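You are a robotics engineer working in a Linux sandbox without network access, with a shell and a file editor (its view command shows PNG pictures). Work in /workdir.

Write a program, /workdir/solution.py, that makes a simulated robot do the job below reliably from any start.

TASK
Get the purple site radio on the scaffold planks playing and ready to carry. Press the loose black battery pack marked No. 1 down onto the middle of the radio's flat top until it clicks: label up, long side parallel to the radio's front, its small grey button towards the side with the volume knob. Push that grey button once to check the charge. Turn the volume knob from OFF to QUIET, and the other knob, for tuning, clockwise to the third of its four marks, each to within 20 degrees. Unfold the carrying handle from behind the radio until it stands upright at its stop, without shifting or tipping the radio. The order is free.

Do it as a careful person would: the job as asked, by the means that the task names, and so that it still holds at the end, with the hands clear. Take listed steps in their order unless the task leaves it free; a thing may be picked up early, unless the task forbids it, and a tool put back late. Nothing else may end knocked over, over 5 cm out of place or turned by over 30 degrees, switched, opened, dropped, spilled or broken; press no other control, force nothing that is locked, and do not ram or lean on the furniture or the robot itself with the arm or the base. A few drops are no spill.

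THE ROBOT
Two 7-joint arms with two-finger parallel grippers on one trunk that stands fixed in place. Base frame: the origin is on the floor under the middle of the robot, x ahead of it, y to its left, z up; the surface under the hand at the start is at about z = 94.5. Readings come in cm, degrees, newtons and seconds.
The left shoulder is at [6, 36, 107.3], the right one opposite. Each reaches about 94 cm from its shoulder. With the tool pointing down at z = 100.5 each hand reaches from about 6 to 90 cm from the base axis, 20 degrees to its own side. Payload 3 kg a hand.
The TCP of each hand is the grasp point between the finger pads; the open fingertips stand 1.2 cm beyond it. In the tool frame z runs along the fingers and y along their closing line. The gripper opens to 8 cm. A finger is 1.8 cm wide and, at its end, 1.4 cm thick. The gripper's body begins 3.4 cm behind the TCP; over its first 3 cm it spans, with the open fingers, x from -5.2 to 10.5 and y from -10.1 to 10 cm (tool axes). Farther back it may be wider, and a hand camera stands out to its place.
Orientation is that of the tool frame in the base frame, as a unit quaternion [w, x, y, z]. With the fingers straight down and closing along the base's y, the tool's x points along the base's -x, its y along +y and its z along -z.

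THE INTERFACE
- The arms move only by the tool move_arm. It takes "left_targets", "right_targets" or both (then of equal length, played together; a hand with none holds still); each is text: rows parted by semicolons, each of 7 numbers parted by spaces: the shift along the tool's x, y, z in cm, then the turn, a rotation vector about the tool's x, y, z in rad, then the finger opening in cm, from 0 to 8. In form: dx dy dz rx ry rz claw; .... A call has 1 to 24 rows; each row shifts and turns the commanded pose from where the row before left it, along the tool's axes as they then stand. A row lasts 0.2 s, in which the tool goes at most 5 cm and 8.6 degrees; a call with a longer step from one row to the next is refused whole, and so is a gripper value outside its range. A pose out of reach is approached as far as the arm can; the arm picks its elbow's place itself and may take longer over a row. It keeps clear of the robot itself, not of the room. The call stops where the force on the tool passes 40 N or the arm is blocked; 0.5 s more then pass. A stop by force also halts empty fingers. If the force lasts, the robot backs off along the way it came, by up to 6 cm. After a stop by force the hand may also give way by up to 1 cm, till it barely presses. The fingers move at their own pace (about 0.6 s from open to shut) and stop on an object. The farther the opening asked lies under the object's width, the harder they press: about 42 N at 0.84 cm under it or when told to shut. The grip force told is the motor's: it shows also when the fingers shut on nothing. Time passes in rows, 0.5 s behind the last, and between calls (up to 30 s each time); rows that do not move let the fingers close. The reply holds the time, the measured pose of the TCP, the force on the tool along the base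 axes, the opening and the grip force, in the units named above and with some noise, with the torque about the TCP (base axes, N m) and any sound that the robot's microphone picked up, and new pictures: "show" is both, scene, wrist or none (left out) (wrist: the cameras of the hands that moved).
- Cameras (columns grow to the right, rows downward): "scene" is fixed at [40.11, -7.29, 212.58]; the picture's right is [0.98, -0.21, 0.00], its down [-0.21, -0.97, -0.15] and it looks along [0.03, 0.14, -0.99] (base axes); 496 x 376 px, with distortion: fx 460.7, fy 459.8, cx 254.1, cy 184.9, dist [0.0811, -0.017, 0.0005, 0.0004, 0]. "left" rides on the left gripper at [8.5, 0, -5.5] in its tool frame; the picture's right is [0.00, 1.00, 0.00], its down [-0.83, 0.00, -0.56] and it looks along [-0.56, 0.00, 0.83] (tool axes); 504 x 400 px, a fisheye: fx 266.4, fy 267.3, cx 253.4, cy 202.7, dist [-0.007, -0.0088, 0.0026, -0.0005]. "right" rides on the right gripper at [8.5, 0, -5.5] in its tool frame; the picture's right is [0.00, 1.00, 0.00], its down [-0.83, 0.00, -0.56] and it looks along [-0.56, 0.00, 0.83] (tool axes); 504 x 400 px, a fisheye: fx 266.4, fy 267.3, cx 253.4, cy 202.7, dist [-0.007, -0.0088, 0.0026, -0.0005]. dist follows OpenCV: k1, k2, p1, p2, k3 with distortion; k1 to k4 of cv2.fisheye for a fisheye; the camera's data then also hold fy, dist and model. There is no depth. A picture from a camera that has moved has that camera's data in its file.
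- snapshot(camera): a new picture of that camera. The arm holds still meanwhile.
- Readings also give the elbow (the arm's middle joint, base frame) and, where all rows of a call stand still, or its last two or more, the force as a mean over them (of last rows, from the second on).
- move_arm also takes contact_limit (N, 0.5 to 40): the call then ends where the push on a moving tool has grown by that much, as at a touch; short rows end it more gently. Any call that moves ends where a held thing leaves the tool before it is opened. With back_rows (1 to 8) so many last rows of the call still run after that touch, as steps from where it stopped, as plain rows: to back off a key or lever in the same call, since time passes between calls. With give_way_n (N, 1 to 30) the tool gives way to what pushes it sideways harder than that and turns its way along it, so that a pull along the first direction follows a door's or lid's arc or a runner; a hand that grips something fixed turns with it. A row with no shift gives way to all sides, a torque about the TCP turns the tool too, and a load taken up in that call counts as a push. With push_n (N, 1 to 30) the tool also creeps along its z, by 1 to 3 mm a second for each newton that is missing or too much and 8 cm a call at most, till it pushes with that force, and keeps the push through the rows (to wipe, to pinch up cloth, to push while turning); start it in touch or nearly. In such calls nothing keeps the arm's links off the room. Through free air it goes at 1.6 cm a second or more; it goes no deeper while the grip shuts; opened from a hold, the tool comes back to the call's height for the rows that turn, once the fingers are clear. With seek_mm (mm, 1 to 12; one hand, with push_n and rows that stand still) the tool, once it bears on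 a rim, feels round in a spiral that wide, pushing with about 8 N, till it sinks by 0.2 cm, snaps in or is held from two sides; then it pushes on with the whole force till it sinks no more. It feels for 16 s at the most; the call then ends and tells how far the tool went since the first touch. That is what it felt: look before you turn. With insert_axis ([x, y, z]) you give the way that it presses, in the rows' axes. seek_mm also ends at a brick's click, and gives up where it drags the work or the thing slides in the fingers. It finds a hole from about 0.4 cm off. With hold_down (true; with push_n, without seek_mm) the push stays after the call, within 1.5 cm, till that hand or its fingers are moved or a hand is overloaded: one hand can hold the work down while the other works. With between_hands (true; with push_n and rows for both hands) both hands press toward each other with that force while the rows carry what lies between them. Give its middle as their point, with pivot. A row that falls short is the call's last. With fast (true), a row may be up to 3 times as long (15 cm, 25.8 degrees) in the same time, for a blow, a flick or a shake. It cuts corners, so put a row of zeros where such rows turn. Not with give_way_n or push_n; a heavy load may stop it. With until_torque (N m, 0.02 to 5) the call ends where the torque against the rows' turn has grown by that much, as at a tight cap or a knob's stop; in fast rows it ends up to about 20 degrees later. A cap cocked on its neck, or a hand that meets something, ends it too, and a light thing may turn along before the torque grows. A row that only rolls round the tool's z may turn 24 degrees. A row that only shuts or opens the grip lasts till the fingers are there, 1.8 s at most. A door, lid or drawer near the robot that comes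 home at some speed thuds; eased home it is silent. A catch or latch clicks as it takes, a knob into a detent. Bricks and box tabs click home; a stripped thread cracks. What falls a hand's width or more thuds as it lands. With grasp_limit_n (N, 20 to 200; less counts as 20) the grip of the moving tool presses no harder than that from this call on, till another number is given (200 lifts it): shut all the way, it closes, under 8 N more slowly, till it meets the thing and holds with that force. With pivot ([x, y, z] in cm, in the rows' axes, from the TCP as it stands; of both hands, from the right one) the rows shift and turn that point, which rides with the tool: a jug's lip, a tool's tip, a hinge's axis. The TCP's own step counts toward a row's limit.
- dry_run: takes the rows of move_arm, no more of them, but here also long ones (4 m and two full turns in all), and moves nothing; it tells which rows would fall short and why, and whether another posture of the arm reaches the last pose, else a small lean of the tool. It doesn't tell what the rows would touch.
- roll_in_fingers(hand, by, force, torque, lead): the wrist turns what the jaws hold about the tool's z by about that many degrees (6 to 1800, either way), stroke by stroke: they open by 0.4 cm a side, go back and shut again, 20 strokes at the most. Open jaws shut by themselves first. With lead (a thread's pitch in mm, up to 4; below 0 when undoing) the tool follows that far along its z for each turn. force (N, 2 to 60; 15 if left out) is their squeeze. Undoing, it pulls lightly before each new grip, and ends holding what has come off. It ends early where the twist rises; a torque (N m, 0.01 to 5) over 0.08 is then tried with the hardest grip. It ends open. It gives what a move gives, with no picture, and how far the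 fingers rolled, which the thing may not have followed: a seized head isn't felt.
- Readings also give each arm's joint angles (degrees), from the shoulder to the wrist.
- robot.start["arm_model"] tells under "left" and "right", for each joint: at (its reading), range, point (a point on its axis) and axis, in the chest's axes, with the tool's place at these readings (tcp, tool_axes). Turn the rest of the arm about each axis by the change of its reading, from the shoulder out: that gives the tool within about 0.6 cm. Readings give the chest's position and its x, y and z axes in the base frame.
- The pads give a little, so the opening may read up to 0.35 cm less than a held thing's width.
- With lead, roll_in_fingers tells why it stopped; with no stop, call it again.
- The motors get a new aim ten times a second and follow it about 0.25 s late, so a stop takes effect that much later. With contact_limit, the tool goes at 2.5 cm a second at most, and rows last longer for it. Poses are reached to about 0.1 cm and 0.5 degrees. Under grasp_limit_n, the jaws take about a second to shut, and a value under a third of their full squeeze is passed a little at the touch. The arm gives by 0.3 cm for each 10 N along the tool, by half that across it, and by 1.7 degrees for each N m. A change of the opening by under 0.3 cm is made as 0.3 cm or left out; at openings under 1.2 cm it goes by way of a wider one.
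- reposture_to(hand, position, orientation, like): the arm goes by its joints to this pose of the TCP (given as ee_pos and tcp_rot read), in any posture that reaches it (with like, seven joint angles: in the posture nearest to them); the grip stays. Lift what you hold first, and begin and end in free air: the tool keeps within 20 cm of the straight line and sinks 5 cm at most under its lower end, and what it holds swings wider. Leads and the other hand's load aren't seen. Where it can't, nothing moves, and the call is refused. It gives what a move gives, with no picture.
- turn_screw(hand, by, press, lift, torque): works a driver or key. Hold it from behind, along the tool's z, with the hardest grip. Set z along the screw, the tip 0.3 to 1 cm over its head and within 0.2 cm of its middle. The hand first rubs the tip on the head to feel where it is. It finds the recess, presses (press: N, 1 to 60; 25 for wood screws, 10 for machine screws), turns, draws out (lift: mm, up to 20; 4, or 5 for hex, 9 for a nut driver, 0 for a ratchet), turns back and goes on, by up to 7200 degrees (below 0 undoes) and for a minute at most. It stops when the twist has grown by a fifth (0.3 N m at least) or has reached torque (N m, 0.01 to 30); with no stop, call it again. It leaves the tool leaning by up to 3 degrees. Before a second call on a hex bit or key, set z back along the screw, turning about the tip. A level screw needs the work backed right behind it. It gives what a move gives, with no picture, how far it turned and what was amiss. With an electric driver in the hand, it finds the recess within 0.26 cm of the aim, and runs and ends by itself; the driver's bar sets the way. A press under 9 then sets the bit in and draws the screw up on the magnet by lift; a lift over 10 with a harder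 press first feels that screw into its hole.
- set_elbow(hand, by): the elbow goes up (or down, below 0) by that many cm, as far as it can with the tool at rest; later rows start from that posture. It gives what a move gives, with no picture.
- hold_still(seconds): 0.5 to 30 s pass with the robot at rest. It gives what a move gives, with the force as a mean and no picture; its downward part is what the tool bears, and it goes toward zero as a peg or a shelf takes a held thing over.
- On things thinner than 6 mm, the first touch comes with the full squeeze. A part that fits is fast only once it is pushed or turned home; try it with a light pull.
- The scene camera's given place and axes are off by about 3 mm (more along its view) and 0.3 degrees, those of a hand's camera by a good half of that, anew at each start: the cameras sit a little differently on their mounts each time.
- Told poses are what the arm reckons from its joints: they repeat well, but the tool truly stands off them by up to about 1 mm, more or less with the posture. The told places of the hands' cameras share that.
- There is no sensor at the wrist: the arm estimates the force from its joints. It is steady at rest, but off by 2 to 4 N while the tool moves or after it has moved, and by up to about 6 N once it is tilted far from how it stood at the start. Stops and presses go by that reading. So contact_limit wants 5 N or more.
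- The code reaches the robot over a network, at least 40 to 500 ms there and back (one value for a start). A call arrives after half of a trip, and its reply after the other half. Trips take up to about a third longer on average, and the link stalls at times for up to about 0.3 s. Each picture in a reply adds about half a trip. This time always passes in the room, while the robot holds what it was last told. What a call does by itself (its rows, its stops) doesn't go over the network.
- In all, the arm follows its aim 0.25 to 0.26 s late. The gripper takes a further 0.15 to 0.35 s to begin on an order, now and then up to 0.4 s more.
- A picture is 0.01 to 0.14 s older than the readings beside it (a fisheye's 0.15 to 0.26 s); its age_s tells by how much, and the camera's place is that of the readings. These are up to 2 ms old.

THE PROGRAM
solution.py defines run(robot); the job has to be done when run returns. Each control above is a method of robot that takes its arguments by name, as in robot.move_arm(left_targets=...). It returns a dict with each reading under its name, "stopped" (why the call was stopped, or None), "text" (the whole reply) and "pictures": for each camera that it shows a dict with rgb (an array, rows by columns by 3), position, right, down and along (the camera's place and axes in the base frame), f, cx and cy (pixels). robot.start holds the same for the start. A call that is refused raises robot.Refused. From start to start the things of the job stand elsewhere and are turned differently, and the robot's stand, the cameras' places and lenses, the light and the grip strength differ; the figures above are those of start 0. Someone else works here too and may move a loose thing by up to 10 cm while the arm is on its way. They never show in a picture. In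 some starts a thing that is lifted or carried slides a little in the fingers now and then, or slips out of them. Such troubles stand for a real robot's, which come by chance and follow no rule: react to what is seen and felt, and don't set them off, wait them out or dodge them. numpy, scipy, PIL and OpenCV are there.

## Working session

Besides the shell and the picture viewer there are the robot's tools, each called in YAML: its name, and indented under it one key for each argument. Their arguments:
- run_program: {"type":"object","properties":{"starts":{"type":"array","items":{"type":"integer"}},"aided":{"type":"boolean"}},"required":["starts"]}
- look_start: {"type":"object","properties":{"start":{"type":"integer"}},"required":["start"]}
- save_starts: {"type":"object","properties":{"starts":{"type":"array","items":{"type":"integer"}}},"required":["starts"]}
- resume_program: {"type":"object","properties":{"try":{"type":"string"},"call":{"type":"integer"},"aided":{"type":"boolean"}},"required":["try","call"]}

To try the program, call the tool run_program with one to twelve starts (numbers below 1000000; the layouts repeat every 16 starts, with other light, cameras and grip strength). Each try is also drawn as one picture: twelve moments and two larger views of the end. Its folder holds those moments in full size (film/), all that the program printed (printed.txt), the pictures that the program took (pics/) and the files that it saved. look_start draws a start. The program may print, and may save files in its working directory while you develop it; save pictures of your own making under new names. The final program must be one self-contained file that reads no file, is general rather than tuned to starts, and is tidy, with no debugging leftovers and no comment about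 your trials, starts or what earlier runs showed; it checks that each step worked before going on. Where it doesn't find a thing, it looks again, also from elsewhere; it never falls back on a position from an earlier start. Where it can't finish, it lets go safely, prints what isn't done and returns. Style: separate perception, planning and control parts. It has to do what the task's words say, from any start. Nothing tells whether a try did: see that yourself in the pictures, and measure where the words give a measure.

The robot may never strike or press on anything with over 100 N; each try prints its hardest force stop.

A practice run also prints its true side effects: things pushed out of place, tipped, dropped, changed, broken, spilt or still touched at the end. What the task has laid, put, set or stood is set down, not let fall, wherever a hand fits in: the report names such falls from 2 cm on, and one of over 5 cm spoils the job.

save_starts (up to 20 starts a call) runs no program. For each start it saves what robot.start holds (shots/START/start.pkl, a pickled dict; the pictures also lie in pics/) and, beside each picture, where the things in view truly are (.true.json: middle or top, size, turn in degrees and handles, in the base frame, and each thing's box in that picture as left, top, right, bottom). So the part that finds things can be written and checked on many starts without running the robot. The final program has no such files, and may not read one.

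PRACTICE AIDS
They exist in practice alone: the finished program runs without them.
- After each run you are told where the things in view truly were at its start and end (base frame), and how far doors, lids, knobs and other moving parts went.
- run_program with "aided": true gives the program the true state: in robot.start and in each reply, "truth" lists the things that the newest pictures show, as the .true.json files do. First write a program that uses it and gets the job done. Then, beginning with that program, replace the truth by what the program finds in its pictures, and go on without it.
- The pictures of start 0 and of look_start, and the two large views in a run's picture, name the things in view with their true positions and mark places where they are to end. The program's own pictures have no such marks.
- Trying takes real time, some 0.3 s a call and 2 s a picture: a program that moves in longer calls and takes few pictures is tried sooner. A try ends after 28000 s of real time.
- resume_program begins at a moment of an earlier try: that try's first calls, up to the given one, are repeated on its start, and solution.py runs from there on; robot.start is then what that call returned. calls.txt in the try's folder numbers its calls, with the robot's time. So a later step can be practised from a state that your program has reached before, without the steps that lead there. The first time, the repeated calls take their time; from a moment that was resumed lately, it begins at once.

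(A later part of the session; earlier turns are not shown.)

run_program:
  starts: [106,104]
  aided: true

```text
start 106: the program ran to its end; ended at 381 s after 226 calls; force stops 0; side effects: none; picture: runs/024_start106/film.png
truly, at the start (base frame, cm): site radio middle [51.6, 17.1, 108.3], turned -92.0 degrees; radio volume knob middle [43.6, 22.4, 108.0], turned to 0.0 degrees (shut 0.0, open 180.0); radio tuning knob middle [43.3, 12.4, 108.0], turned to 0.0 degrees (shut 0.0, open 210.0); radio carrying handle middle [71.2, 16.6, 118.8], turned to -0.0 degrees (shut 0.0, open 90.0)
truly, at the end (base frame, cm): site radio middle [51.4, 17.2, 108.3], turned -91.0 degrees; battery gauge button middle [50.0, 19.2, 126.9], slid to -0.0 (shut 0.0, open 0.3); radio volume knob middle [43.4, 22.4, 107.8], turned to 90.0 degrees (shut 0.0, open 180.0); radio tuning knob middle [43.1, 12.4, 107.8], turned to 140.1 degrees (shut 0.0, open 210.0); radio carrying handle middle [58.3, 17.0, 131.1], turned to 90.0 degrees (shut 0.0, open 90.0); battery pack middle [50.0, 17.2, 123.6], turned -92.0 degrees; screw gun bit middle [28.2, 47.8, 98.2], turned to -0.2 degrees (shut 0.0, open 360.0); steel straightedge middle [26.8, -50.0, 96.2], turned 0.0 degrees
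truly, parts that move: radio volume knob turns from 0 (shut) to 180 (open) degrees: 0 at the start, 0 to 90 on the way, 90 at the end; radio tuning knob turns from 0 (shut) to 210 (open) degrees: 0 at the start, 0 to 140.1 on the way, 140.1 at the end; radio carrying handle turns from 0 (shut) to 90 (open) degrees: -0 at the start, -0 to 90 on the way, 90 at the end; screw gun bit turns from 0 (shut) to 360 (open) degrees: -0.2 at the start, -0.2 to -0.2 on the way, -0.2 at the end; battery gauge button slides from 0 (shut) to 3 (open) mm: -0 at the start, -0 to 1.9 on the way, -0 at the end; laser pendulum switch turns from 0 (shut) to 60 (open) degrees: -0 at the start, -0 to -0 on the way, -0 at the end; screw gun trigger slides from 0 (shut) to 8 (open) mm: -0 at the start, -0 to -0 on the way, -0 at the end; bit case lid turns from 0 (shut) to 120 (open) degrees: -0 at the start, -0 to -0 on the way, -0 at the end

start 104: the program crashed; ended at 235 s after 131 calls; force stops 0; side effects: battery tipped; picture: runs/024_start104/film.png
truly, at the start (base frame, cm): site radio middle [46.9, -3.8, 108.3], turned -88.0 degrees; battery gauge button middle [46.0, -28.0, 100.7], slid to -0.0 (shut 0.0, open 0.3); radio volume knob middle [38.6, 0.9, 108.0], turned to 0.0 degrees (shut 0.0, open 180.0); radio tuning knob middle [39.0, -9.0, 108.0], turned to 0.0 degrees (shut 0.0, open 210.0); radio carrying handle middle [66.5, -3.1, 118.8], turned to -0.0 degrees (shut 0.0, open 90.0)
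truly, at the end (base frame, cm): site radio middle [46.9, -3.8, 108.3], turned -88.0 degrees; radio volume knob middle [38.6, 0.9, 108.0], turned to 0.0 degrees (shut 0.0, open 180.0); radio tuning knob middle [39.0, -9.1, 108.0], turned to 0.0 degrees (shut 0.0, open 210.0); radio carrying handle middle [66.5, -3.0, 118.8], turned to -0.0 degrees (shut 0.0, open 90.0); battery pack middle [47.7, -28.1, 98.1], turned 3.0 degrees; battery pack middle [37.2, 46.7, 98.1], turned -155.0 degrees
truly, parts that move: battery gauge button slides from 0 (shut) to 3 (open) mm: -0 at the start, -0 to -0 on the way, -0 at the end; radio volume knob turns from 0 (shut) to 180 (open) degrees: 0 at the start, 0 to 0 on the way, 0 at the end; radio tuning knob turns from 0 (shut) to 210 (open) degrees: 0 at the start, 0 to 0 on the way, 0 at the end; radio carrying handle turns from 0 (shut) to 90 (open) degrees: -0 at the start, -0 to -0 on the way, -0 at the end; laser pendulum switch turns from 0 (shut) to 60 (open) degrees: -0 at the start, -0 to -0 on the way, -0 at the end
Traceback (most recent call last):
  File "solution.py", line 993, in run
    _run(Proxy(robot))
    ~~~~^^^^^^^^^^^^^^
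  File "solution.py", line 943, in run
    left_to_do[what] = job.attempt(step, tries)
                       ~~~~~~~~~~~^^^^^^^^^^^^^
  File "solution.py", line 622, in attempt
    step()
    ~~~~^^
  File "solution.py", line 710, in fit_pack
    pack, arm = self.find_pack()
                ~~~~~~~~~~~~~~^^
  File "solution.py", line 700, in find_pack
    view = Pose(rough.pos, pointing_down(heading)).at_height(CLEAR_Z)
                ^^^^^^^^^
AttributeError: 'NoneType' object has no attribute 'pos'
```

```bash
cd /workdir; ls; ls dev dev/d runs | head -120; wc -l dev/d/*; cat dev/mk.sh
```

```text
__pycache__
dev
pics
runs
shots
solution.py
start0
dev:
cam.py
ctl0.py
d
data.py
e1.py
e2.py
e3.py
e4.py
e5.py
e6.py
e7.py
e8.py
e9.py
kin.py
l.sh
lg.sh
lg2.sh
mk.sh
mont.py
show.py
t1.py
t10.py
t11.py
t12.py
t13.py
t14.py
t15.py
t16.py
t17.py
t18.py
t19.py
t2.py
t3.py
t4.py
t5.py
t6.py
t7.py
t8.py
t9.py

dev/d:
10_base.py
20_see.py
25_read.py
28_plan.py
30_arm.py
40_job.py
90_dev.py
old

runs:
002_start0
003_start5
004_start5
005_start5
006_start5
007_start5
008_start5
009_start5
010_start5
011_start5
012_start14
013_start5
014_start5
015_start5
016_start5
017_start5
018_start5
019_start5
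020_start13
020_start8
021_start13
021_start8
022_start100
022_start102
022_start103
022_start105
022_start106
022_start107
022_start108
022_start110
022_start96
022_start97
022_start98
022_start99
023_start106
024_start104
024_start106
    103 dev/d/10_base.py
    243 dev/d/20_see.py
     44 dev/d/25_read.py
     90 dev/d/28_plan.py
    124 dev/d/30_arm.py
    344 dev/d/40_job.py
     45 dev/d/90_dev.py
      0 dev/d/old
    993 total
cd /workdir/dev/d; if [ "$1" = final ]; then cat [1-4]*.py > ../../solution.py; else cat [1-4]*.py 90_dev.py $1 > ../../solution.py; fi; python -m py_compile ../../solution.pywc: dev/d/old: Is a directory
```

```bash
cd /workdir; cat dev/d/10_base.py dev/d/20_see.py
```

```text
"""Gets the site radio playing and ready to carry.

Lengths are in cm, angles in degrees, forces in N. The file has four parts: the measures of the things,
perception (pictures to poses and readings), planning (poses to places for the hands) and control.
"""
import itertools

import cv2
import numpy as np
from scipy.ndimage import gaussian_filter1d
from scipy.spatial.transform import Rotation


# ======================================================================================================
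# Geometry and the measures of the things
# ======================================================================================================

X, Y, UP = np.eye(3)


def turn(axis, degrees):
    """Rotation matrix about the axis 'x', 'y' or 'z'."""
    return Rotation.from_euler(axis, degrees, degrees=True).as_matrix()


def wrap(degrees, around=0.0):
    """The same angle, within half a turn of `around`."""
    return (degrees - around + 180.0) % 360.0 - 180.0 + around


def unit(vectors):
    return vectors / np.linalg.norm(vectors, axis=-1, keepdims=True)


def bearing(vector):
    return np.degrees(np.arctan2(vector[1], vector[0]))


class Pose:
    """A position and an orientation; `a @ b` chains poses, `a @ points` places points."""

    def __init__(self, pos=(0, 0, 0), rot=None):
        self.pos = np.array(pos, float)
        self.rot = np.eye(3) if rot is None else np.array(rot, float)

    @classmethod
    def from_values(cls, values):
        """From a position and turns about x, y and z."""
        return cls(values[:3], Rotation.from_euler("xyz", values[3:], degrees=True).as_matrix())

    def __matmul__(self, other):
        if isinstance(other, Pose):
            return Pose(self @ other.pos, self.rot @ other.rot)
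        return np.asarray(other, float) @ self.rot.T + self.pos

    def inverse(self):
        return Pose(-self.rot.T @ self.pos, self.rot.T)

    def shifted(self, by):
        return Pose(self.pos + by, self.rot)

    def raised(self, by):
        return self.shifted(by * UP)

    def at_height(self, z):
        return self.raised(z - self.pos[2])

    def backed(self, by):
        return self.shifted(-by * self.rot[:, 2])

    def distance(self, other):
        return np.linalg.norm(self.pos - other.pos)

    @property
    def yaw(self):
        return bearing(self.rot[:, 0])


PLANKS_Z = 94.5

# The pack, in its own frame: origin in the middle of its top, x from the button towards the label.
PACK_LENGTH, PACK_WIDTH, PACK_HEIGHT = 11.2, 7.2, 5.8
LABEL = (-0.5, 4.53, 1.12)  # near end, far end, half width
BUTTON = np.array([-2.0, 0.0, 0.5])
LAMPS = np.array([-4.2, 0.0, 0.0])

# The radio, in its own frame: origin in the middle of its top, x to its back, y to the volume knob's side.
RADIO_TOP_Z = PLANKS_Z + 26.2
CASE_HALF = np.array([8.48, 10.88, 0.0])
CASE_ROUNDING = 1.4
FRAME = (-12.4, 23.5, 13.6)  # front, back (with the folded handle), half width
SEAT = Pose([-2.42, 0, PACK_HEIGHT], turn("z", -90))
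FACE_X = -8.5
BEZEL = (5.36, -6.7, -2.74)  # half width, lower and upper edge
GRILLE_Z = -15.45
KNOB_Z = -12.7
POINTER_X = FACE_X - 2.45
KNOBS = {"volume": (5.0, -90, 0), "tuning": (-5.0, -105, 35)}  # y, first mark, mark asked for (clockwise from upright)
HINGE = np.array([6.2, 0, -2.0])
TUBE_RADIUS = 0.72
HANDLE_TUBES = (((3.0, 8.6), (8.6, 8.6), TUBE_RADIUS),  # from and to (distance from the hinge, y), radius
                ((9.8, 8.2), (14.5, 5.55), TUBE_RADIUS),
                ((15.55, 4.0), (15.55, 0.0), 1.37))


# ======================================================================================================
# Perception
# ======================================================================================================

class Picture:
    """One picture with its lens, its camera's pose and the channels in which the things stand out."""

    def __init__(self, camera, data):
        self.camera, self.data = camera, data
        self.told = Pose(data["position"], np.transpose([data["right"], data["down"], data["along"]]))
        self.pose = self.told
        rgb = cv2.GaussianBlur(np.float32(data["rgb"]), (0, 0), 0.7)
        self.grey = rgb.mean(axis=2) / max(np.median(rgb), 1)
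        self.logs = np.log(rgb + 12)
        self.white = self.logs.min(axis=2)
        self.purple = self.logs @ np.float32([0.4, -1.0, 0.6])

    def pixels(self, points, pose=None):
        """Where points of the base frame lie in the picture."""
        x, y, z = np.moveaxis((pose or self.pose).inverse() @ points, -1, 0)
        data, k = self.data, self.data["dist"]
        if data.get("model") == "fisheye":
            radius = np.hypot(x, y) + 1e-9
            angle = np.minimum(np.arctan2(radius, z), 1.5)
            gain = angle * np.polyval([*k[3::-1], 1], angle ** 2) / radius
            u, v = x * gain, y * gain
        else:
            x, y = x / np.maximum(z, 1), y / np.maximum(z, 1)
            r2 = np.minimum(x * x + y * y, 2)
            gain = np.polyval([k[4], k[1], k[0], 1], r2)
            u = x * gain + 2 * k[2] * x * y + k[3] * (r2 + 2 * x * x)
            v = y * gain + 2 * k[3] * x * y + k[2] * (r2 + 2 * y * y)
        return np.stack([u * data["f"] + data["cx"], v * data["fy"] + data["cy"]], axis=-1)

    def shows(self, pixels, lowest=0.85):
        """Which pixels lie in the picture; for a hand's camera, in its round field and above the hand itself."""
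        u, v = np.moveaxis(pixels, -1, 0)
        rows, columns = self.grey.shape
        inside = (u > 3) & (v > 3) & (u < columns - 4) & (v < rows - 4)
        if self.camera != "scene":
            inside &= (np.hypot(u - self.data["cx"], v - self.data["cy"]) < 1.02 * self.data["f"]) & (v < lowest * rows)
        return inside

    def at(self, channel, points):
        return sample(channel, self.pixels(points))


def sample(channel, pixels):
    flat = np.float32(pixels).reshape(-1, pixels.shape[-2], 2)
    values = cv2.remap(channel, flat, None, cv2.INTER_LINEAR, borderMode=cv2.BORDER_REPLICATE)
    return values.reshape(pixels.shape[:-1] + channel.shape[2:])


def grid(half_x, half_y, step):
    """Points (rows along y, columns along x) of a level patch round the origin."""
    x, y = np.meshgrid(*(step * np.arange(-round(half / step), round(half / step) + 1) for half in (half_x, half_y)))
    return np.stack([x, y, 0 * x], axis=-1)


def match_pattern(picture, channel, pattern, step, middle, span, yaws, contrast):
    """Score and pose of the best match of a level pattern within about `span` of `middle`, at that point's height."""
    rows, columns = pattern.shape
    half = span + step * max(rows, columns) / 2
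    pixels = picture.pixels(grid(half, half, step) + middle)
    shown = picture.shows(pixels, lowest=0.67)
    best = (0.0, None)
    if not shown.any():
        return best
    plan = sample(channel, pixels)
    plan = (plan - np.median(plan[shown])) * shown
    centre = (len(plan) - 1) / 2
    pattern = np.float32((pattern - pattern.mean()) / pattern.std() / pattern.size)
    flat = np.full_like(pattern, 1 / pattern.size)
    for yaw in yaws:
        spin = cv2.getRotationMatrix2D((centre, centre), yaw, 1)
        turned, covered = (cv2.warpAffine(layer, spin, plan.shape) for layer in (plan, np.float32(shown)))
        agreement, mean, square, share = (cv2.matchTemplate(layer, mask, cv2.TM_CCORR) for layer, mask in
                                          ((turned, pattern), (turned, flat), (turned ** 2, flat), (covered, flat)))
        scores = agreement / np.sqrt(np.maximum(square - mean ** 2, 0) + contrast ** 2) * (share > 0.75)
        _, score, _, (column, row) = cv2.minMaxLoc(scores)
        if score > best[0]:
            offset = step * np.array([column + (columns - 1) / 2 - centre, row + (rows - 1) / 2 - centre, 0])
            best = (score, Pose(middle + turn("z", yaw) @ offset, turn("z", yaw)))
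    return best


def spot_radio(picture, near, span):
    """Rough pose of the radio by the purple rectangle of its top, or None."""
    step = 0.4
    top = (np.abs(grid(*CASE_HALF[:2] + 2, step)) < CASE_HALF)[..., :2].all(axis=-1)
    channel = np.minimum(picture.purple, np.percentile(picture.purple, 97))
    score, pose = match_pattern(picture, channel, top * 1.0, step, np.array([*near[:2], RADIO_TOP_Z]), span,
                                range(-45, 46, 3), contrast=0.03)
    return pose if score > 0.45 else None


def pack_pattern(step):
    """The pack's top: black, with the round button and the lettered label."""
    fine = 0.025
    x, y, _ = np.moveaxis(grid(5.0, 3.0, fine), -1, 0)
    label = (x > LABEL[0]) & (x < LABEL[1]) & (np.abs(y) < LABEL[2])
    drawing = np.uint8(255 * (label | (np.hypot(x - BUTTON[0], y) < 0.72)))
    for text, column in (("No.", 191), ("1", 321)):
        cv2.putText(drawing, text, (column, 144), cv2.FONT_HERSHEY_SIMPLEX, 2.25, 60, 8)
    drawing = cv2.GaussianBlur(np.float32(drawing[::-1]), (0, 0), step / fine)
    return cv2.resize(drawing, grid(5.0, 3.0, step).shape[1::-1], interpolation=cv2.INTER_AREA)


def spot_pack(picture, near, span):
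    """Score and rough pose of the pack lying label up with its top as high as `near`."""
    score, pose = match_pattern(picture, picture.white, pack_pattern(0.25), 0.25, near, span, range(-180, 180, 10), 0.15)
    if pose is None:
        return score, pose
    return match_pattern(picture, picture.white, pack_pattern(0.1), 0.1, pose.pos, 1.0, pose.yaw + np.arange(-8, 9, 2), 0.15)


def edge(middle, half, bright_side, spacing):
    """Rows of point, direction and the way to the side that is brighter in the channel, along a straight edge."""
    points = np.linspace(middle - half, middle + half, int(2 * np.linalg.norm(half) / spacing) + 2)
    return np.array([(point, unit(half), bright_side) for point in points])


def rectangle(middle, half_a, half_b, bright_inside, spacing):
    sides = ((half_a, half_b), (-half_a, half_b), (half_b, half_a), (-half_b, half_a))
    return [edge(middle + out, 0.85 * along, unit(-out if bright_inside else out), spacing) for out, along in sides]


def label_edges(_eye):
    near, far, half = LABEL
    return rectangle(X * (near + far) / 2, X * (far - near) / 2, Y * half, True, 0.25)


def radio_edges(eye):
    """The outline of the radio's rounded case as seen from `eye`, and the borders of the purple on its front."""
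    core = CASE_HALF - CASE_ROUNDING
    lines = [(side, UP, (side + UP) * core, along * core) for axis, along in ((X, Y), (Y, X)) for side in (axis, -axis)]
    lines += [(a, b, (a + b) * core - 8 * UP, 6.5 * UP) for a in (X, -X) for b in (Y, -Y)]
    edges = []
    for face, other_face, middle, half in lines:
        before, before_other = (eye - middle) @ face, (eye - middle) @ other_face
        if before * before_other < 0:
            outward = unit(abs(before_other) * face + abs(before) * other_face)
            edges.append(edge(middle + CASE_ROUNDING * outward, half, -outward, 0.7))
    if unit(eye - [FACE_X, 0, -8]) @ X < -0.5:
        half, low, high = BEZEL
        edges += rectangle(np.array([FACE_X, 0, (low + high) / 2]), Y * half, UP * (high - low) / 2, False, 0.5)
        edges.append(edge(np.array([FACE_X, 0, GRILLE_Z]), 3 * Y, UP, 0.5))
    return edges


def find_steps(channel, pixels, normals, reach):
    """Offset (pixels along the normals) and height of the channel's strongest rise near each pixel."""
    offsets = np.arange(-reach - 3, reach + 3.25, 0.5)
    tangents = normals[:, ::-1] * [1, -1]
    lines = pixels[:, None] + offsets[:, None] * normals[:, None]
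    profiles = np.mean([sample(channel, lines + side * tangents[:, None]) for side in (-3, -1.5, 0, 1.5, 3)], axis=0)
    rises = gaussian_filter1d(profiles, 2.0, axis=1, order=1)[:, 5:-5] * 8
    peak = rises[:, 1:-1].argmax(axis=1) + 1
    before, top, after = (rises[np.arange(len(peak)), peak + i] for i in (-1, 0, 1))
    fraction = np.clip((after - before) / np.maximum(4 * top - 2 * before - 2 * after, 1e-9), -1, 1)
    return offsets[5 + peak] + 0.5 * fraction, top * (top >= np.maximum(before, after))


class Tracker:
    """Kalman filter over the poses of the radio and the pack and over the errors of the hand cameras' mounts."""

    SLOTS = {name: np.arange(6) + 6 * i for i, name in enumerate(("left", "right", "radio", "pack"))}
    MODELS = {"radio": (radio_edges, "purple", 0.035), "pack": (label_edges, "grey", 0.15)}
    ARM_DOUBT = np.array([0.03, 0.03, 0.03, 0.06, 0.06, 0.06])
    NEW_DOUBT = np.array([1.5, 1.5, 0.1, 0.15, 0.15, 6.0])
    DRIFT = np.array([0.1, 0.1, 0.02, 0.1, 0.1, 0.2])

    def __init__(self):
        self.state = np.zeros(24)
        self.cov = np.diag([0.2] * 12 + [0.0] * 12) ** 2

    def pose(self, name):
        return Pose.from_values(self.state[self.SLOTS[name]])

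    def correct(self, picture):
        if picture.camera in self.SLOTS:
            picture.pose = picture.told @ self.pose(picture.camera)

    def locate(self, picture, name, rough, second_view=False):
        """Exact pose of a thing that stands level at about `rough`, or None. Two views of it also calibrate the camera."""
        slots = self.SLOTS[name]
        prior, cov = self.state.copy(), self.cov.copy()
        start = prior.copy()
        start[slots] = [*rough.pos, 0, 0, wrap(rough.yaw, prior[slots[5]])]
        if not second_view or rough.distance(self.pose(name)) > 1.0:
            prior = start
            cov[slots, :] = cov[:, slots] = 0
            cov[slots, slots] = self.NEW_DOUBT ** 2
        return self._fit(picture, name, prior, cov, start)

    def follow(self, picture, name):
        """Exact pose of a thing that has hardly moved since it was last seen, or None."""
        slots = self.SLOTS[name]
        cov = self.cov.copy()
        cov[slots, slots] += self.DRIFT ** 2
        return self._fit(picture, name, self.state, cov, self.state)

    def _fit(self, picture, name, prior, cov, state):
        """Pull the model's edges onto those of the picture; nothing changes where too few of them agree."""
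        edges_from, channel, least_rise = self.MODELS[name]
        slots = np.r_[self.SLOTS[picture.camera], self.SLOTS[name]]

        def pixels(points, values):
            return picture.pixels(Pose.from_values(values[6:]) @ points, picture.told @ Pose.from_values(values[:6]))

        for reach in (0.8, 0.4, 0.15) if name == "radio" else (0.4, 0.2, 0.15):
            values = state[slots]
            eye = Pose.from_values(values[6:]).inverse() @ (picture.told @ values[:3])
            edges = np.concatenate(edges_from(eye))
            points, along, bright_side = edges[picture.shows(pixels(edges[:, 0], values))].transpose(1, 0, 2)
            if len(points) < 20:
                return None
            here = pixels(points, values)
            normals = unit(pixels(points + 0.01 * along, values) - here)[:, ::-1] * [1, -1]
            scales = np.sum((pixels(points + 0.01 * bright_side, values) - here) * normals, axis=1) / 0.01
            normals *= np.sign(scales)[:, None]
            offsets, rises = find_steps(getattr(picture, channel), here, normals,
                                        max(2, round(reach * np.median(np.abs(scales)))))
            found = rises > least_rise
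            slopes = np.zeros((len(points), len(state)))
            for slot, nudge in zip(slots, np.eye(12) * 0.01):
                slopes[:, slot] = np.sum((pixels(points, values + nudge) - here) * normals, axis=1) / 0.01
            shared = slopes[:, slots[:6]] * self.ARM_DOUBT
            spread = slopes @ cov @ slopes.T + shared @ shared.T
            surprise, misses = offsets + slopes @ (state - prior), offsets / 4
            for _ in range(5):
                noise = np.where(found, 1 + misses ** 2, 1e3) ** 2
                weights = np.linalg.solve(spread + np.diag(noise), surprise)
                misses = noise * weights * found
            state = prior + cov @ slopes.T @ weights
        if np.mean(found & (np.abs(misses) < 1.2)) < 0.45:
            return None
        self.state = state
        self.cov = cov - cov @ slopes.T @ np.linalg.solve(spread + np.diag(noise), slopes @ cov)
        self.correct(picture)
        return self.pose(name)
```

```bash
cd /workdir; cat dev/d/25_read.py dev/d/28_plan.py dev/d/30_arm.py
```

```text
def lamps_lit(picture, pack):
    """Whether the pack's gauge glows green."""
    red, green, blue = picture.at(picture.logs, pack @ (grid(0.6, 2.2, 0.1) + LAMPS)).reshape(-1, 3).T
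    return np.percentile(green - np.maximum(red, blue), 75) > 0.2


def display_lit(picture, radio):
    """Whether the radio's display shows bright figures."""
    half, low, high = BEZEL
    patch = grid((high - low) / 2 - 0.6, half - 0.6, 0.1) @ turn("y", 90) + [FACE_X, 0, (low + high) / 2]
    return np.percentile(picture.at(picture.grey, radio @ patch), 90) > 1.8


def pointer_angle(picture, radio, knob_y):
    """Angle of a knob's white pointer, clockwise from upright, or None if it does not show."""
    patch = grid(0.45, 0.5, 0.05) + 0.75 * X
    angles, scores = np.arange(-180, 180, 2), []
    for angle in angles:
        points = patch @ (turn("x", angle) @ turn("y", -90)).T + [POINTER_X, knob_y, KNOB_Z]
        white = picture.at(picture.white, radio @ points)
        scores.append((white[6:-6] - np.maximum(white[:-12], white[12:])).mean(axis=1).max())
    if max(scores) < 0.45:
        return None
    best = angles[np.argmax(scores)]
    return best + np.average(wrap(angles - best), weights=np.maximum(scores - 0.8 * max(scores), 0))


def handle_angle(picture, radio):
    """Angle of the handle above its folded place by the outline of its tubes, or None if it does not show."""
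    eye = radio.inverse() @ picture.pose.pos
    angles, rocking = np.arange(-5, 101), np.linspace(-0.9, 0.3, 7)
    outward = np.array([turn("y", -angle) @ X for angle in angles])[:, None]
    scores = np.zeros((len(rocking), len(angles)))
    for (near, far, radius), side in itertools.product(HANDLE_TUBES, (1, -1)):
        distance, y = np.linspace(near, far, 12).T[..., None]
        axis = HINGE + distance * outward + side * y * Y
        across = unit(np.cross(axis[:, -1:] - axis[:, :1], eye - axis))
        for (row, shift), rim in itertools.product(enumerate(rocking), (across, -across)):
            inner, outer = (picture.pixels(radio @ (axis + shift * X + rim * (radius + gap))) for gap in (-0.15, 0.15))
            steps = np.abs(sample(picture.logs, inner) - sample(picture.logs, outer)).max(axis=-1)
            scores[row] += np.mean(np.minimum(steps, 0.25) * picture.shows(outer), axis=1) / 12
    return angles[scores.max(axis=0).argmax()] if scores.max() > 0.16 else None


# ======================================================================================================
# Planning
# ======================================================================================================

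def pointing_down(heading, lean=0.0):
    """Fingers down; at heading 0 the camera is on the robot's side and a lean points the fingers ahead."""
    return turn("z", heading) @ turn("y", -lean) @ np.diag([-1.0, 1.0, -1.0])


def heading_of(pose):
    return bearing(pose.rot[:, 1]) - 90


CLEAR_Z = RADIO_TOP_Z + 13.5  # a hand passes over the radio with the pack on it
ABOVE_HANDLE_Z = RADIO_TOP_Z + 21
FINGERTIP = 1.4  # beyond the TCP
GRASP_DEPTH = 1.7  # of the TCP under the pack's top
CARRY_LEAN = 10
WORK_AREA = np.array([55.0, 0.0, PLANKS_Z + PACK_HEIGHT])
SEARCH_SPOTS = ((48, -22), (40, 0), (48, 22), (62, -28), (62, 28))
HAND_OUTLINE = np.array([(x, y, -3.4) for x in (-3.5, 3.5) for y in np.linspace(-10.1, 10.1, 9)]
                        + [(x, y, z) for x in (-5.5, 11) for y in (-4, 4) for z in (-3.4, -9)]
                        + [(x, y, -20) for x in (-5, 5) for y in (-5, 5)])


def lies_on_top(pack):
    return pack.pos[2] > RADIO_TOP_Z


def is_on_seat(radio, pack):
    seat = radio @ SEAT
    return pack.distance(seat) < 0.5 and abs(wrap(pack.yaw - seat.yaw)) < 5


def gaps_to_frame(radio, points):
    """How far points lie outside the radio's front, back, right and left."""
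    x, y, _ = np.moveaxis(radio.inverse() @ points, -1, 0)
    front, back, half = FRAME
    return np.stack([front - x, x - back, -half - y, y - half], axis=-1)


def pack_grasp(pack, heading, lean=0.0):
    return Pose(pack.pos - GRASP_DEPTH * UP, pointing_down(heading, lean))


def plan_pick(radio, pack):
    """A grasp of the pack on the planks that keeps the hand off the radio, or None."""
    facing = wrap(2 * pack.yaw) / 2
    for heading in (facing, facing - np.copysign(180, facing)) if abs(facing) > 60 else (facing,):
        grasp = pack_grasp(pack, heading, CARRY_LEAN)
        if gaps_to_frame(radio, grasp @ HAND_OUTLINE).max(axis=1).min() > 1.2:
            return grasp
    return None


def plan_drag(radio, pack):
    """Where the fingertips bear on a pack too near the radio, their opening, and the shift that frees it."""
    gaps = gaps_to_frame(radio, pack.pos)
    away = radio.rot @ (-X, X, -Y, Y)[gaps.argmax()] * [1, 1, 0]
    distance = next((d for d in np.arange(0.5, 10, 0.5) if plan_pick(radio, pack.shifted(d * away))), 10)
    spot = pack.pos + away * np.clip(5.3 - gaps.max(), 0, 1.5) + FINGERTIP * UP
    return Pose(spot, pointing_down(bearing(-away), 15)), 7 - 3 * abs(away @ pack.rot[:, 0]), (distance + 0.8) * away


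def plan_put(radio, arm):
    """Where an arm sets the pack down on the near half of the radio's top."""
    for x, y, heading in ((-1.7, 5, 0), (-1.7, 6.5, 0), (-2.7, 6.5, 15), (-3.7, 6.6, 15), (-5.2, 6.7, 15)):
        put = radio @ Pose([x, y * arm.side, PACK_HEIGHT - GRASP_DEPTH], pointing_down(-heading * arm.side, CARRY_LEAN))
        if arm.reaches(put.raised(3.5)):
            break
    return put


def top_view(radio, heading):
    return radio @ Pose([1.3 if heading == 0 else 0, 0, CLEAR_Z - RADIO_TOP_Z], pointing_down(heading))


def knob_pose(radio, y, distance, angle=0):
    """Fingers towards the radio's front, the TCP `distance` before it, rolled to close on a knob at `angle`."""
    return radio @ Pose([FACE_X - distance, y, KNOB_Z], turn("x", angle) @ turn("y", -90) @ pointing_down(180))


def handle_pose(radio, angle, gap=0.0, aside=0.0):
    """Open fingers from the left, the lower one as a peg `gap` behind the handle's side arm at `angle`."""
    rot, swing = turn("x", -70) @ pointing_down(180), turn("y", -angle)
    arm = HINGE + swing @ [11.3, 7.0 + aside, -TUBE_RADIUS - gap]
    peg = arm + 0.9 * np.clip(angle / 15, 0, 1) * X
    return radio @ Pose(peg + 4 * rot[:, 1] * np.sign(rot[2, 1]), rot)


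# ======================================================================================================
# Control
# ======================================================================================================

class Trouble(Exception):
    """A step did not go as planned."""


class Arm:
    """Moves one hand through poses of the base frame."""

    MAX_ROWS = 24
    PARK_JOINTS = [40, -57, -16, 107, -17, 127, 20]  # shoulder turned aside, which leaves the other arm most room

    def __init__(self, robot, hand, readings):
        self.robot, self.hand, self.readings = robot, hand, readings
        self.side = 1 if hand == "left" else -1
        start = robot.start
        self.shoulder = start["chest position"] + np.array(start["arm_model"][hand]["point"][0]) @ start["chest axes"]
        self.home = Pose([24, 42 * self.side, 140], pointing_down(0))
        self.claw = 8.0
        self.heard = ""

    @property
    def pose(self):
        w, x, y, z = self.readings[f"{self.hand}_tcp_rot"]
        return Pose(self.readings[f"{self.hand}_ee_pos"], Rotation.from_quat([x, y, z, w]).as_matrix())

    @property
    def force(self):
        return np.array(self.readings[f"{self.hand}_force"])

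    @property
    def width(self):
        return self.readings[f"{self.hand}_grip_width"]

    @property
    def joints(self):
        return self.readings[f"{self.hand}_joint angles"]

    def reaches(self, pose):
        """Whether the wrist, 20.7 behind the TCP and 8.8 beside the tool's axis, is within the arm's stretch."""
        along, way = pose.rot[:, 2], self.shoulder - pose.backed(20.7).pos
        return np.hypot(way @ along, np.linalg.norm(np.cross(way, along)) - 8.8) < 70.5

    def leaned_to_reach(self, pose):
        axis = unit(np.cross(pose.pos - self.shoulder, UP))
        for lean in np.radians(np.arange(0, 35, 3)):
            leaned = Pose(pose.pos, Rotation.from_rotvec(axis * lean).as_matrix() @ pose.rot)
            if self.reaches(leaned):
                break
        return leaned

    def _play(self, rows, **options):
        """Run rows; gives why they were stopped, or None."""
        for rows_of_call in np.array_split(rows, -(-len(rows) // self.MAX_ROWS)):
            targets = "; ".join(" ".join(f"{value:.4f}" for value in (*row, self.claw)) for row in rows_of_call)
            reply = self.robot.move_arm(**{f"{self.hand}_targets": targets}, **options)
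            self.readings.update(reply)
            self.heard += "".join(line for line in reply["text"].splitlines() if line.startswith("heard"))
            if reply["stopped"]:
                return reply["stopped"]
        return None

    def move(self, *way, pace=4.5, turn_pace=8.0, **options):
        """Straight through the poses, by at most `pace` cm and `turn_pace` degrees a row; gives why it was stopped."""
        rows, here = [], self.pose
        for goal in way:
            spin, shift = Rotation.from_matrix(here.rot.T @ goal.rot).as_rotvec(), goal.pos - here.pos
            count = 1 + int(max(np.linalg.norm(shift) / pace, np.degrees(np.linalg.norm(spin)) / turn_pace))
            for i in range(count):
                rot = here.rot @ Rotation.from_rotvec(spin * i / count).as_matrix()
                rows.append([*(rot.T @ shift / count), *(spin / count)])
            here = goal
        return self._play(rows, **options)

    def go(self, *way, within=1.0, **options):
        """A move through free air that has to arrive."""
        for _ in range(3):
            stopped = self.move(*way, **options)
            if stopped or not within < self.pose.distance(way[-1]) < 4:
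                break
            way = way[-1:]
        if stopped or self.pose.distance(way[-1]) > 1.0:
            raise Trouble(f"the {self.hand} hand did not get where it was sent ({stopped or 'out of reach'})")

    def travel(self, goal, height=CLEAR_Z, **options):
        """Up to `height`, across while the wrist turns the way that its range allows, then down to the goal."""
        here = self.pose
        start = wrap(heading_of(here), bearing(here.pos - self.shoulder) + self.side * self.joints[6])
        end = wrap(heading_of(goal), -65 * self.side)
        way = [pose.at_height(max(height, pose.pos[2])) for pose in (here, goal)]
        if abs(end - start) > 120:
            way.insert(1, Pose((way[0].pos + way[1].pos) / 2, pointing_down((start + end) / 2)))
        self.go(*way, goal, **options)

    def stay(self, rows=1, **options):
        return self._play(np.zeros((rows, 6)), **options)

    def grip(self, claw, **options):
        self.claw = claw
        self.stay(**options)

    def touch_down(self, depth, limit=6):
        """Sink slowly by at most `depth`; gives whether the hand met something."""
        return self.move(self.pose.raised(-depth), pace=0.12, contact_limit=limit) is not None

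    def ease(self):
        """Rise until the hand hardly presses."""
        for _ in range(5):
            self.stay(3)
            if self.force[2] < 5:
                return
            self.move(self.pose.raised((self.force[2] - 3) / 22), pace=0.3)

    def park(self, height=CLEAR_Z):
        """Out of the way of the other arm and of the scene camera."""
        if self.pose.distance(self.home) > 1:
            self.travel(self.home, height)
        if abs(self.joints[0] - self.PARK_JOINTS[0]) > 10:
            self.readings.update(self.robot.reposture_to(hand=self.hand, position=self.home.pos.tolist(),
                                                         orientation=[0, 0, 1, 0], like=self.PARK_JOINTS))
```

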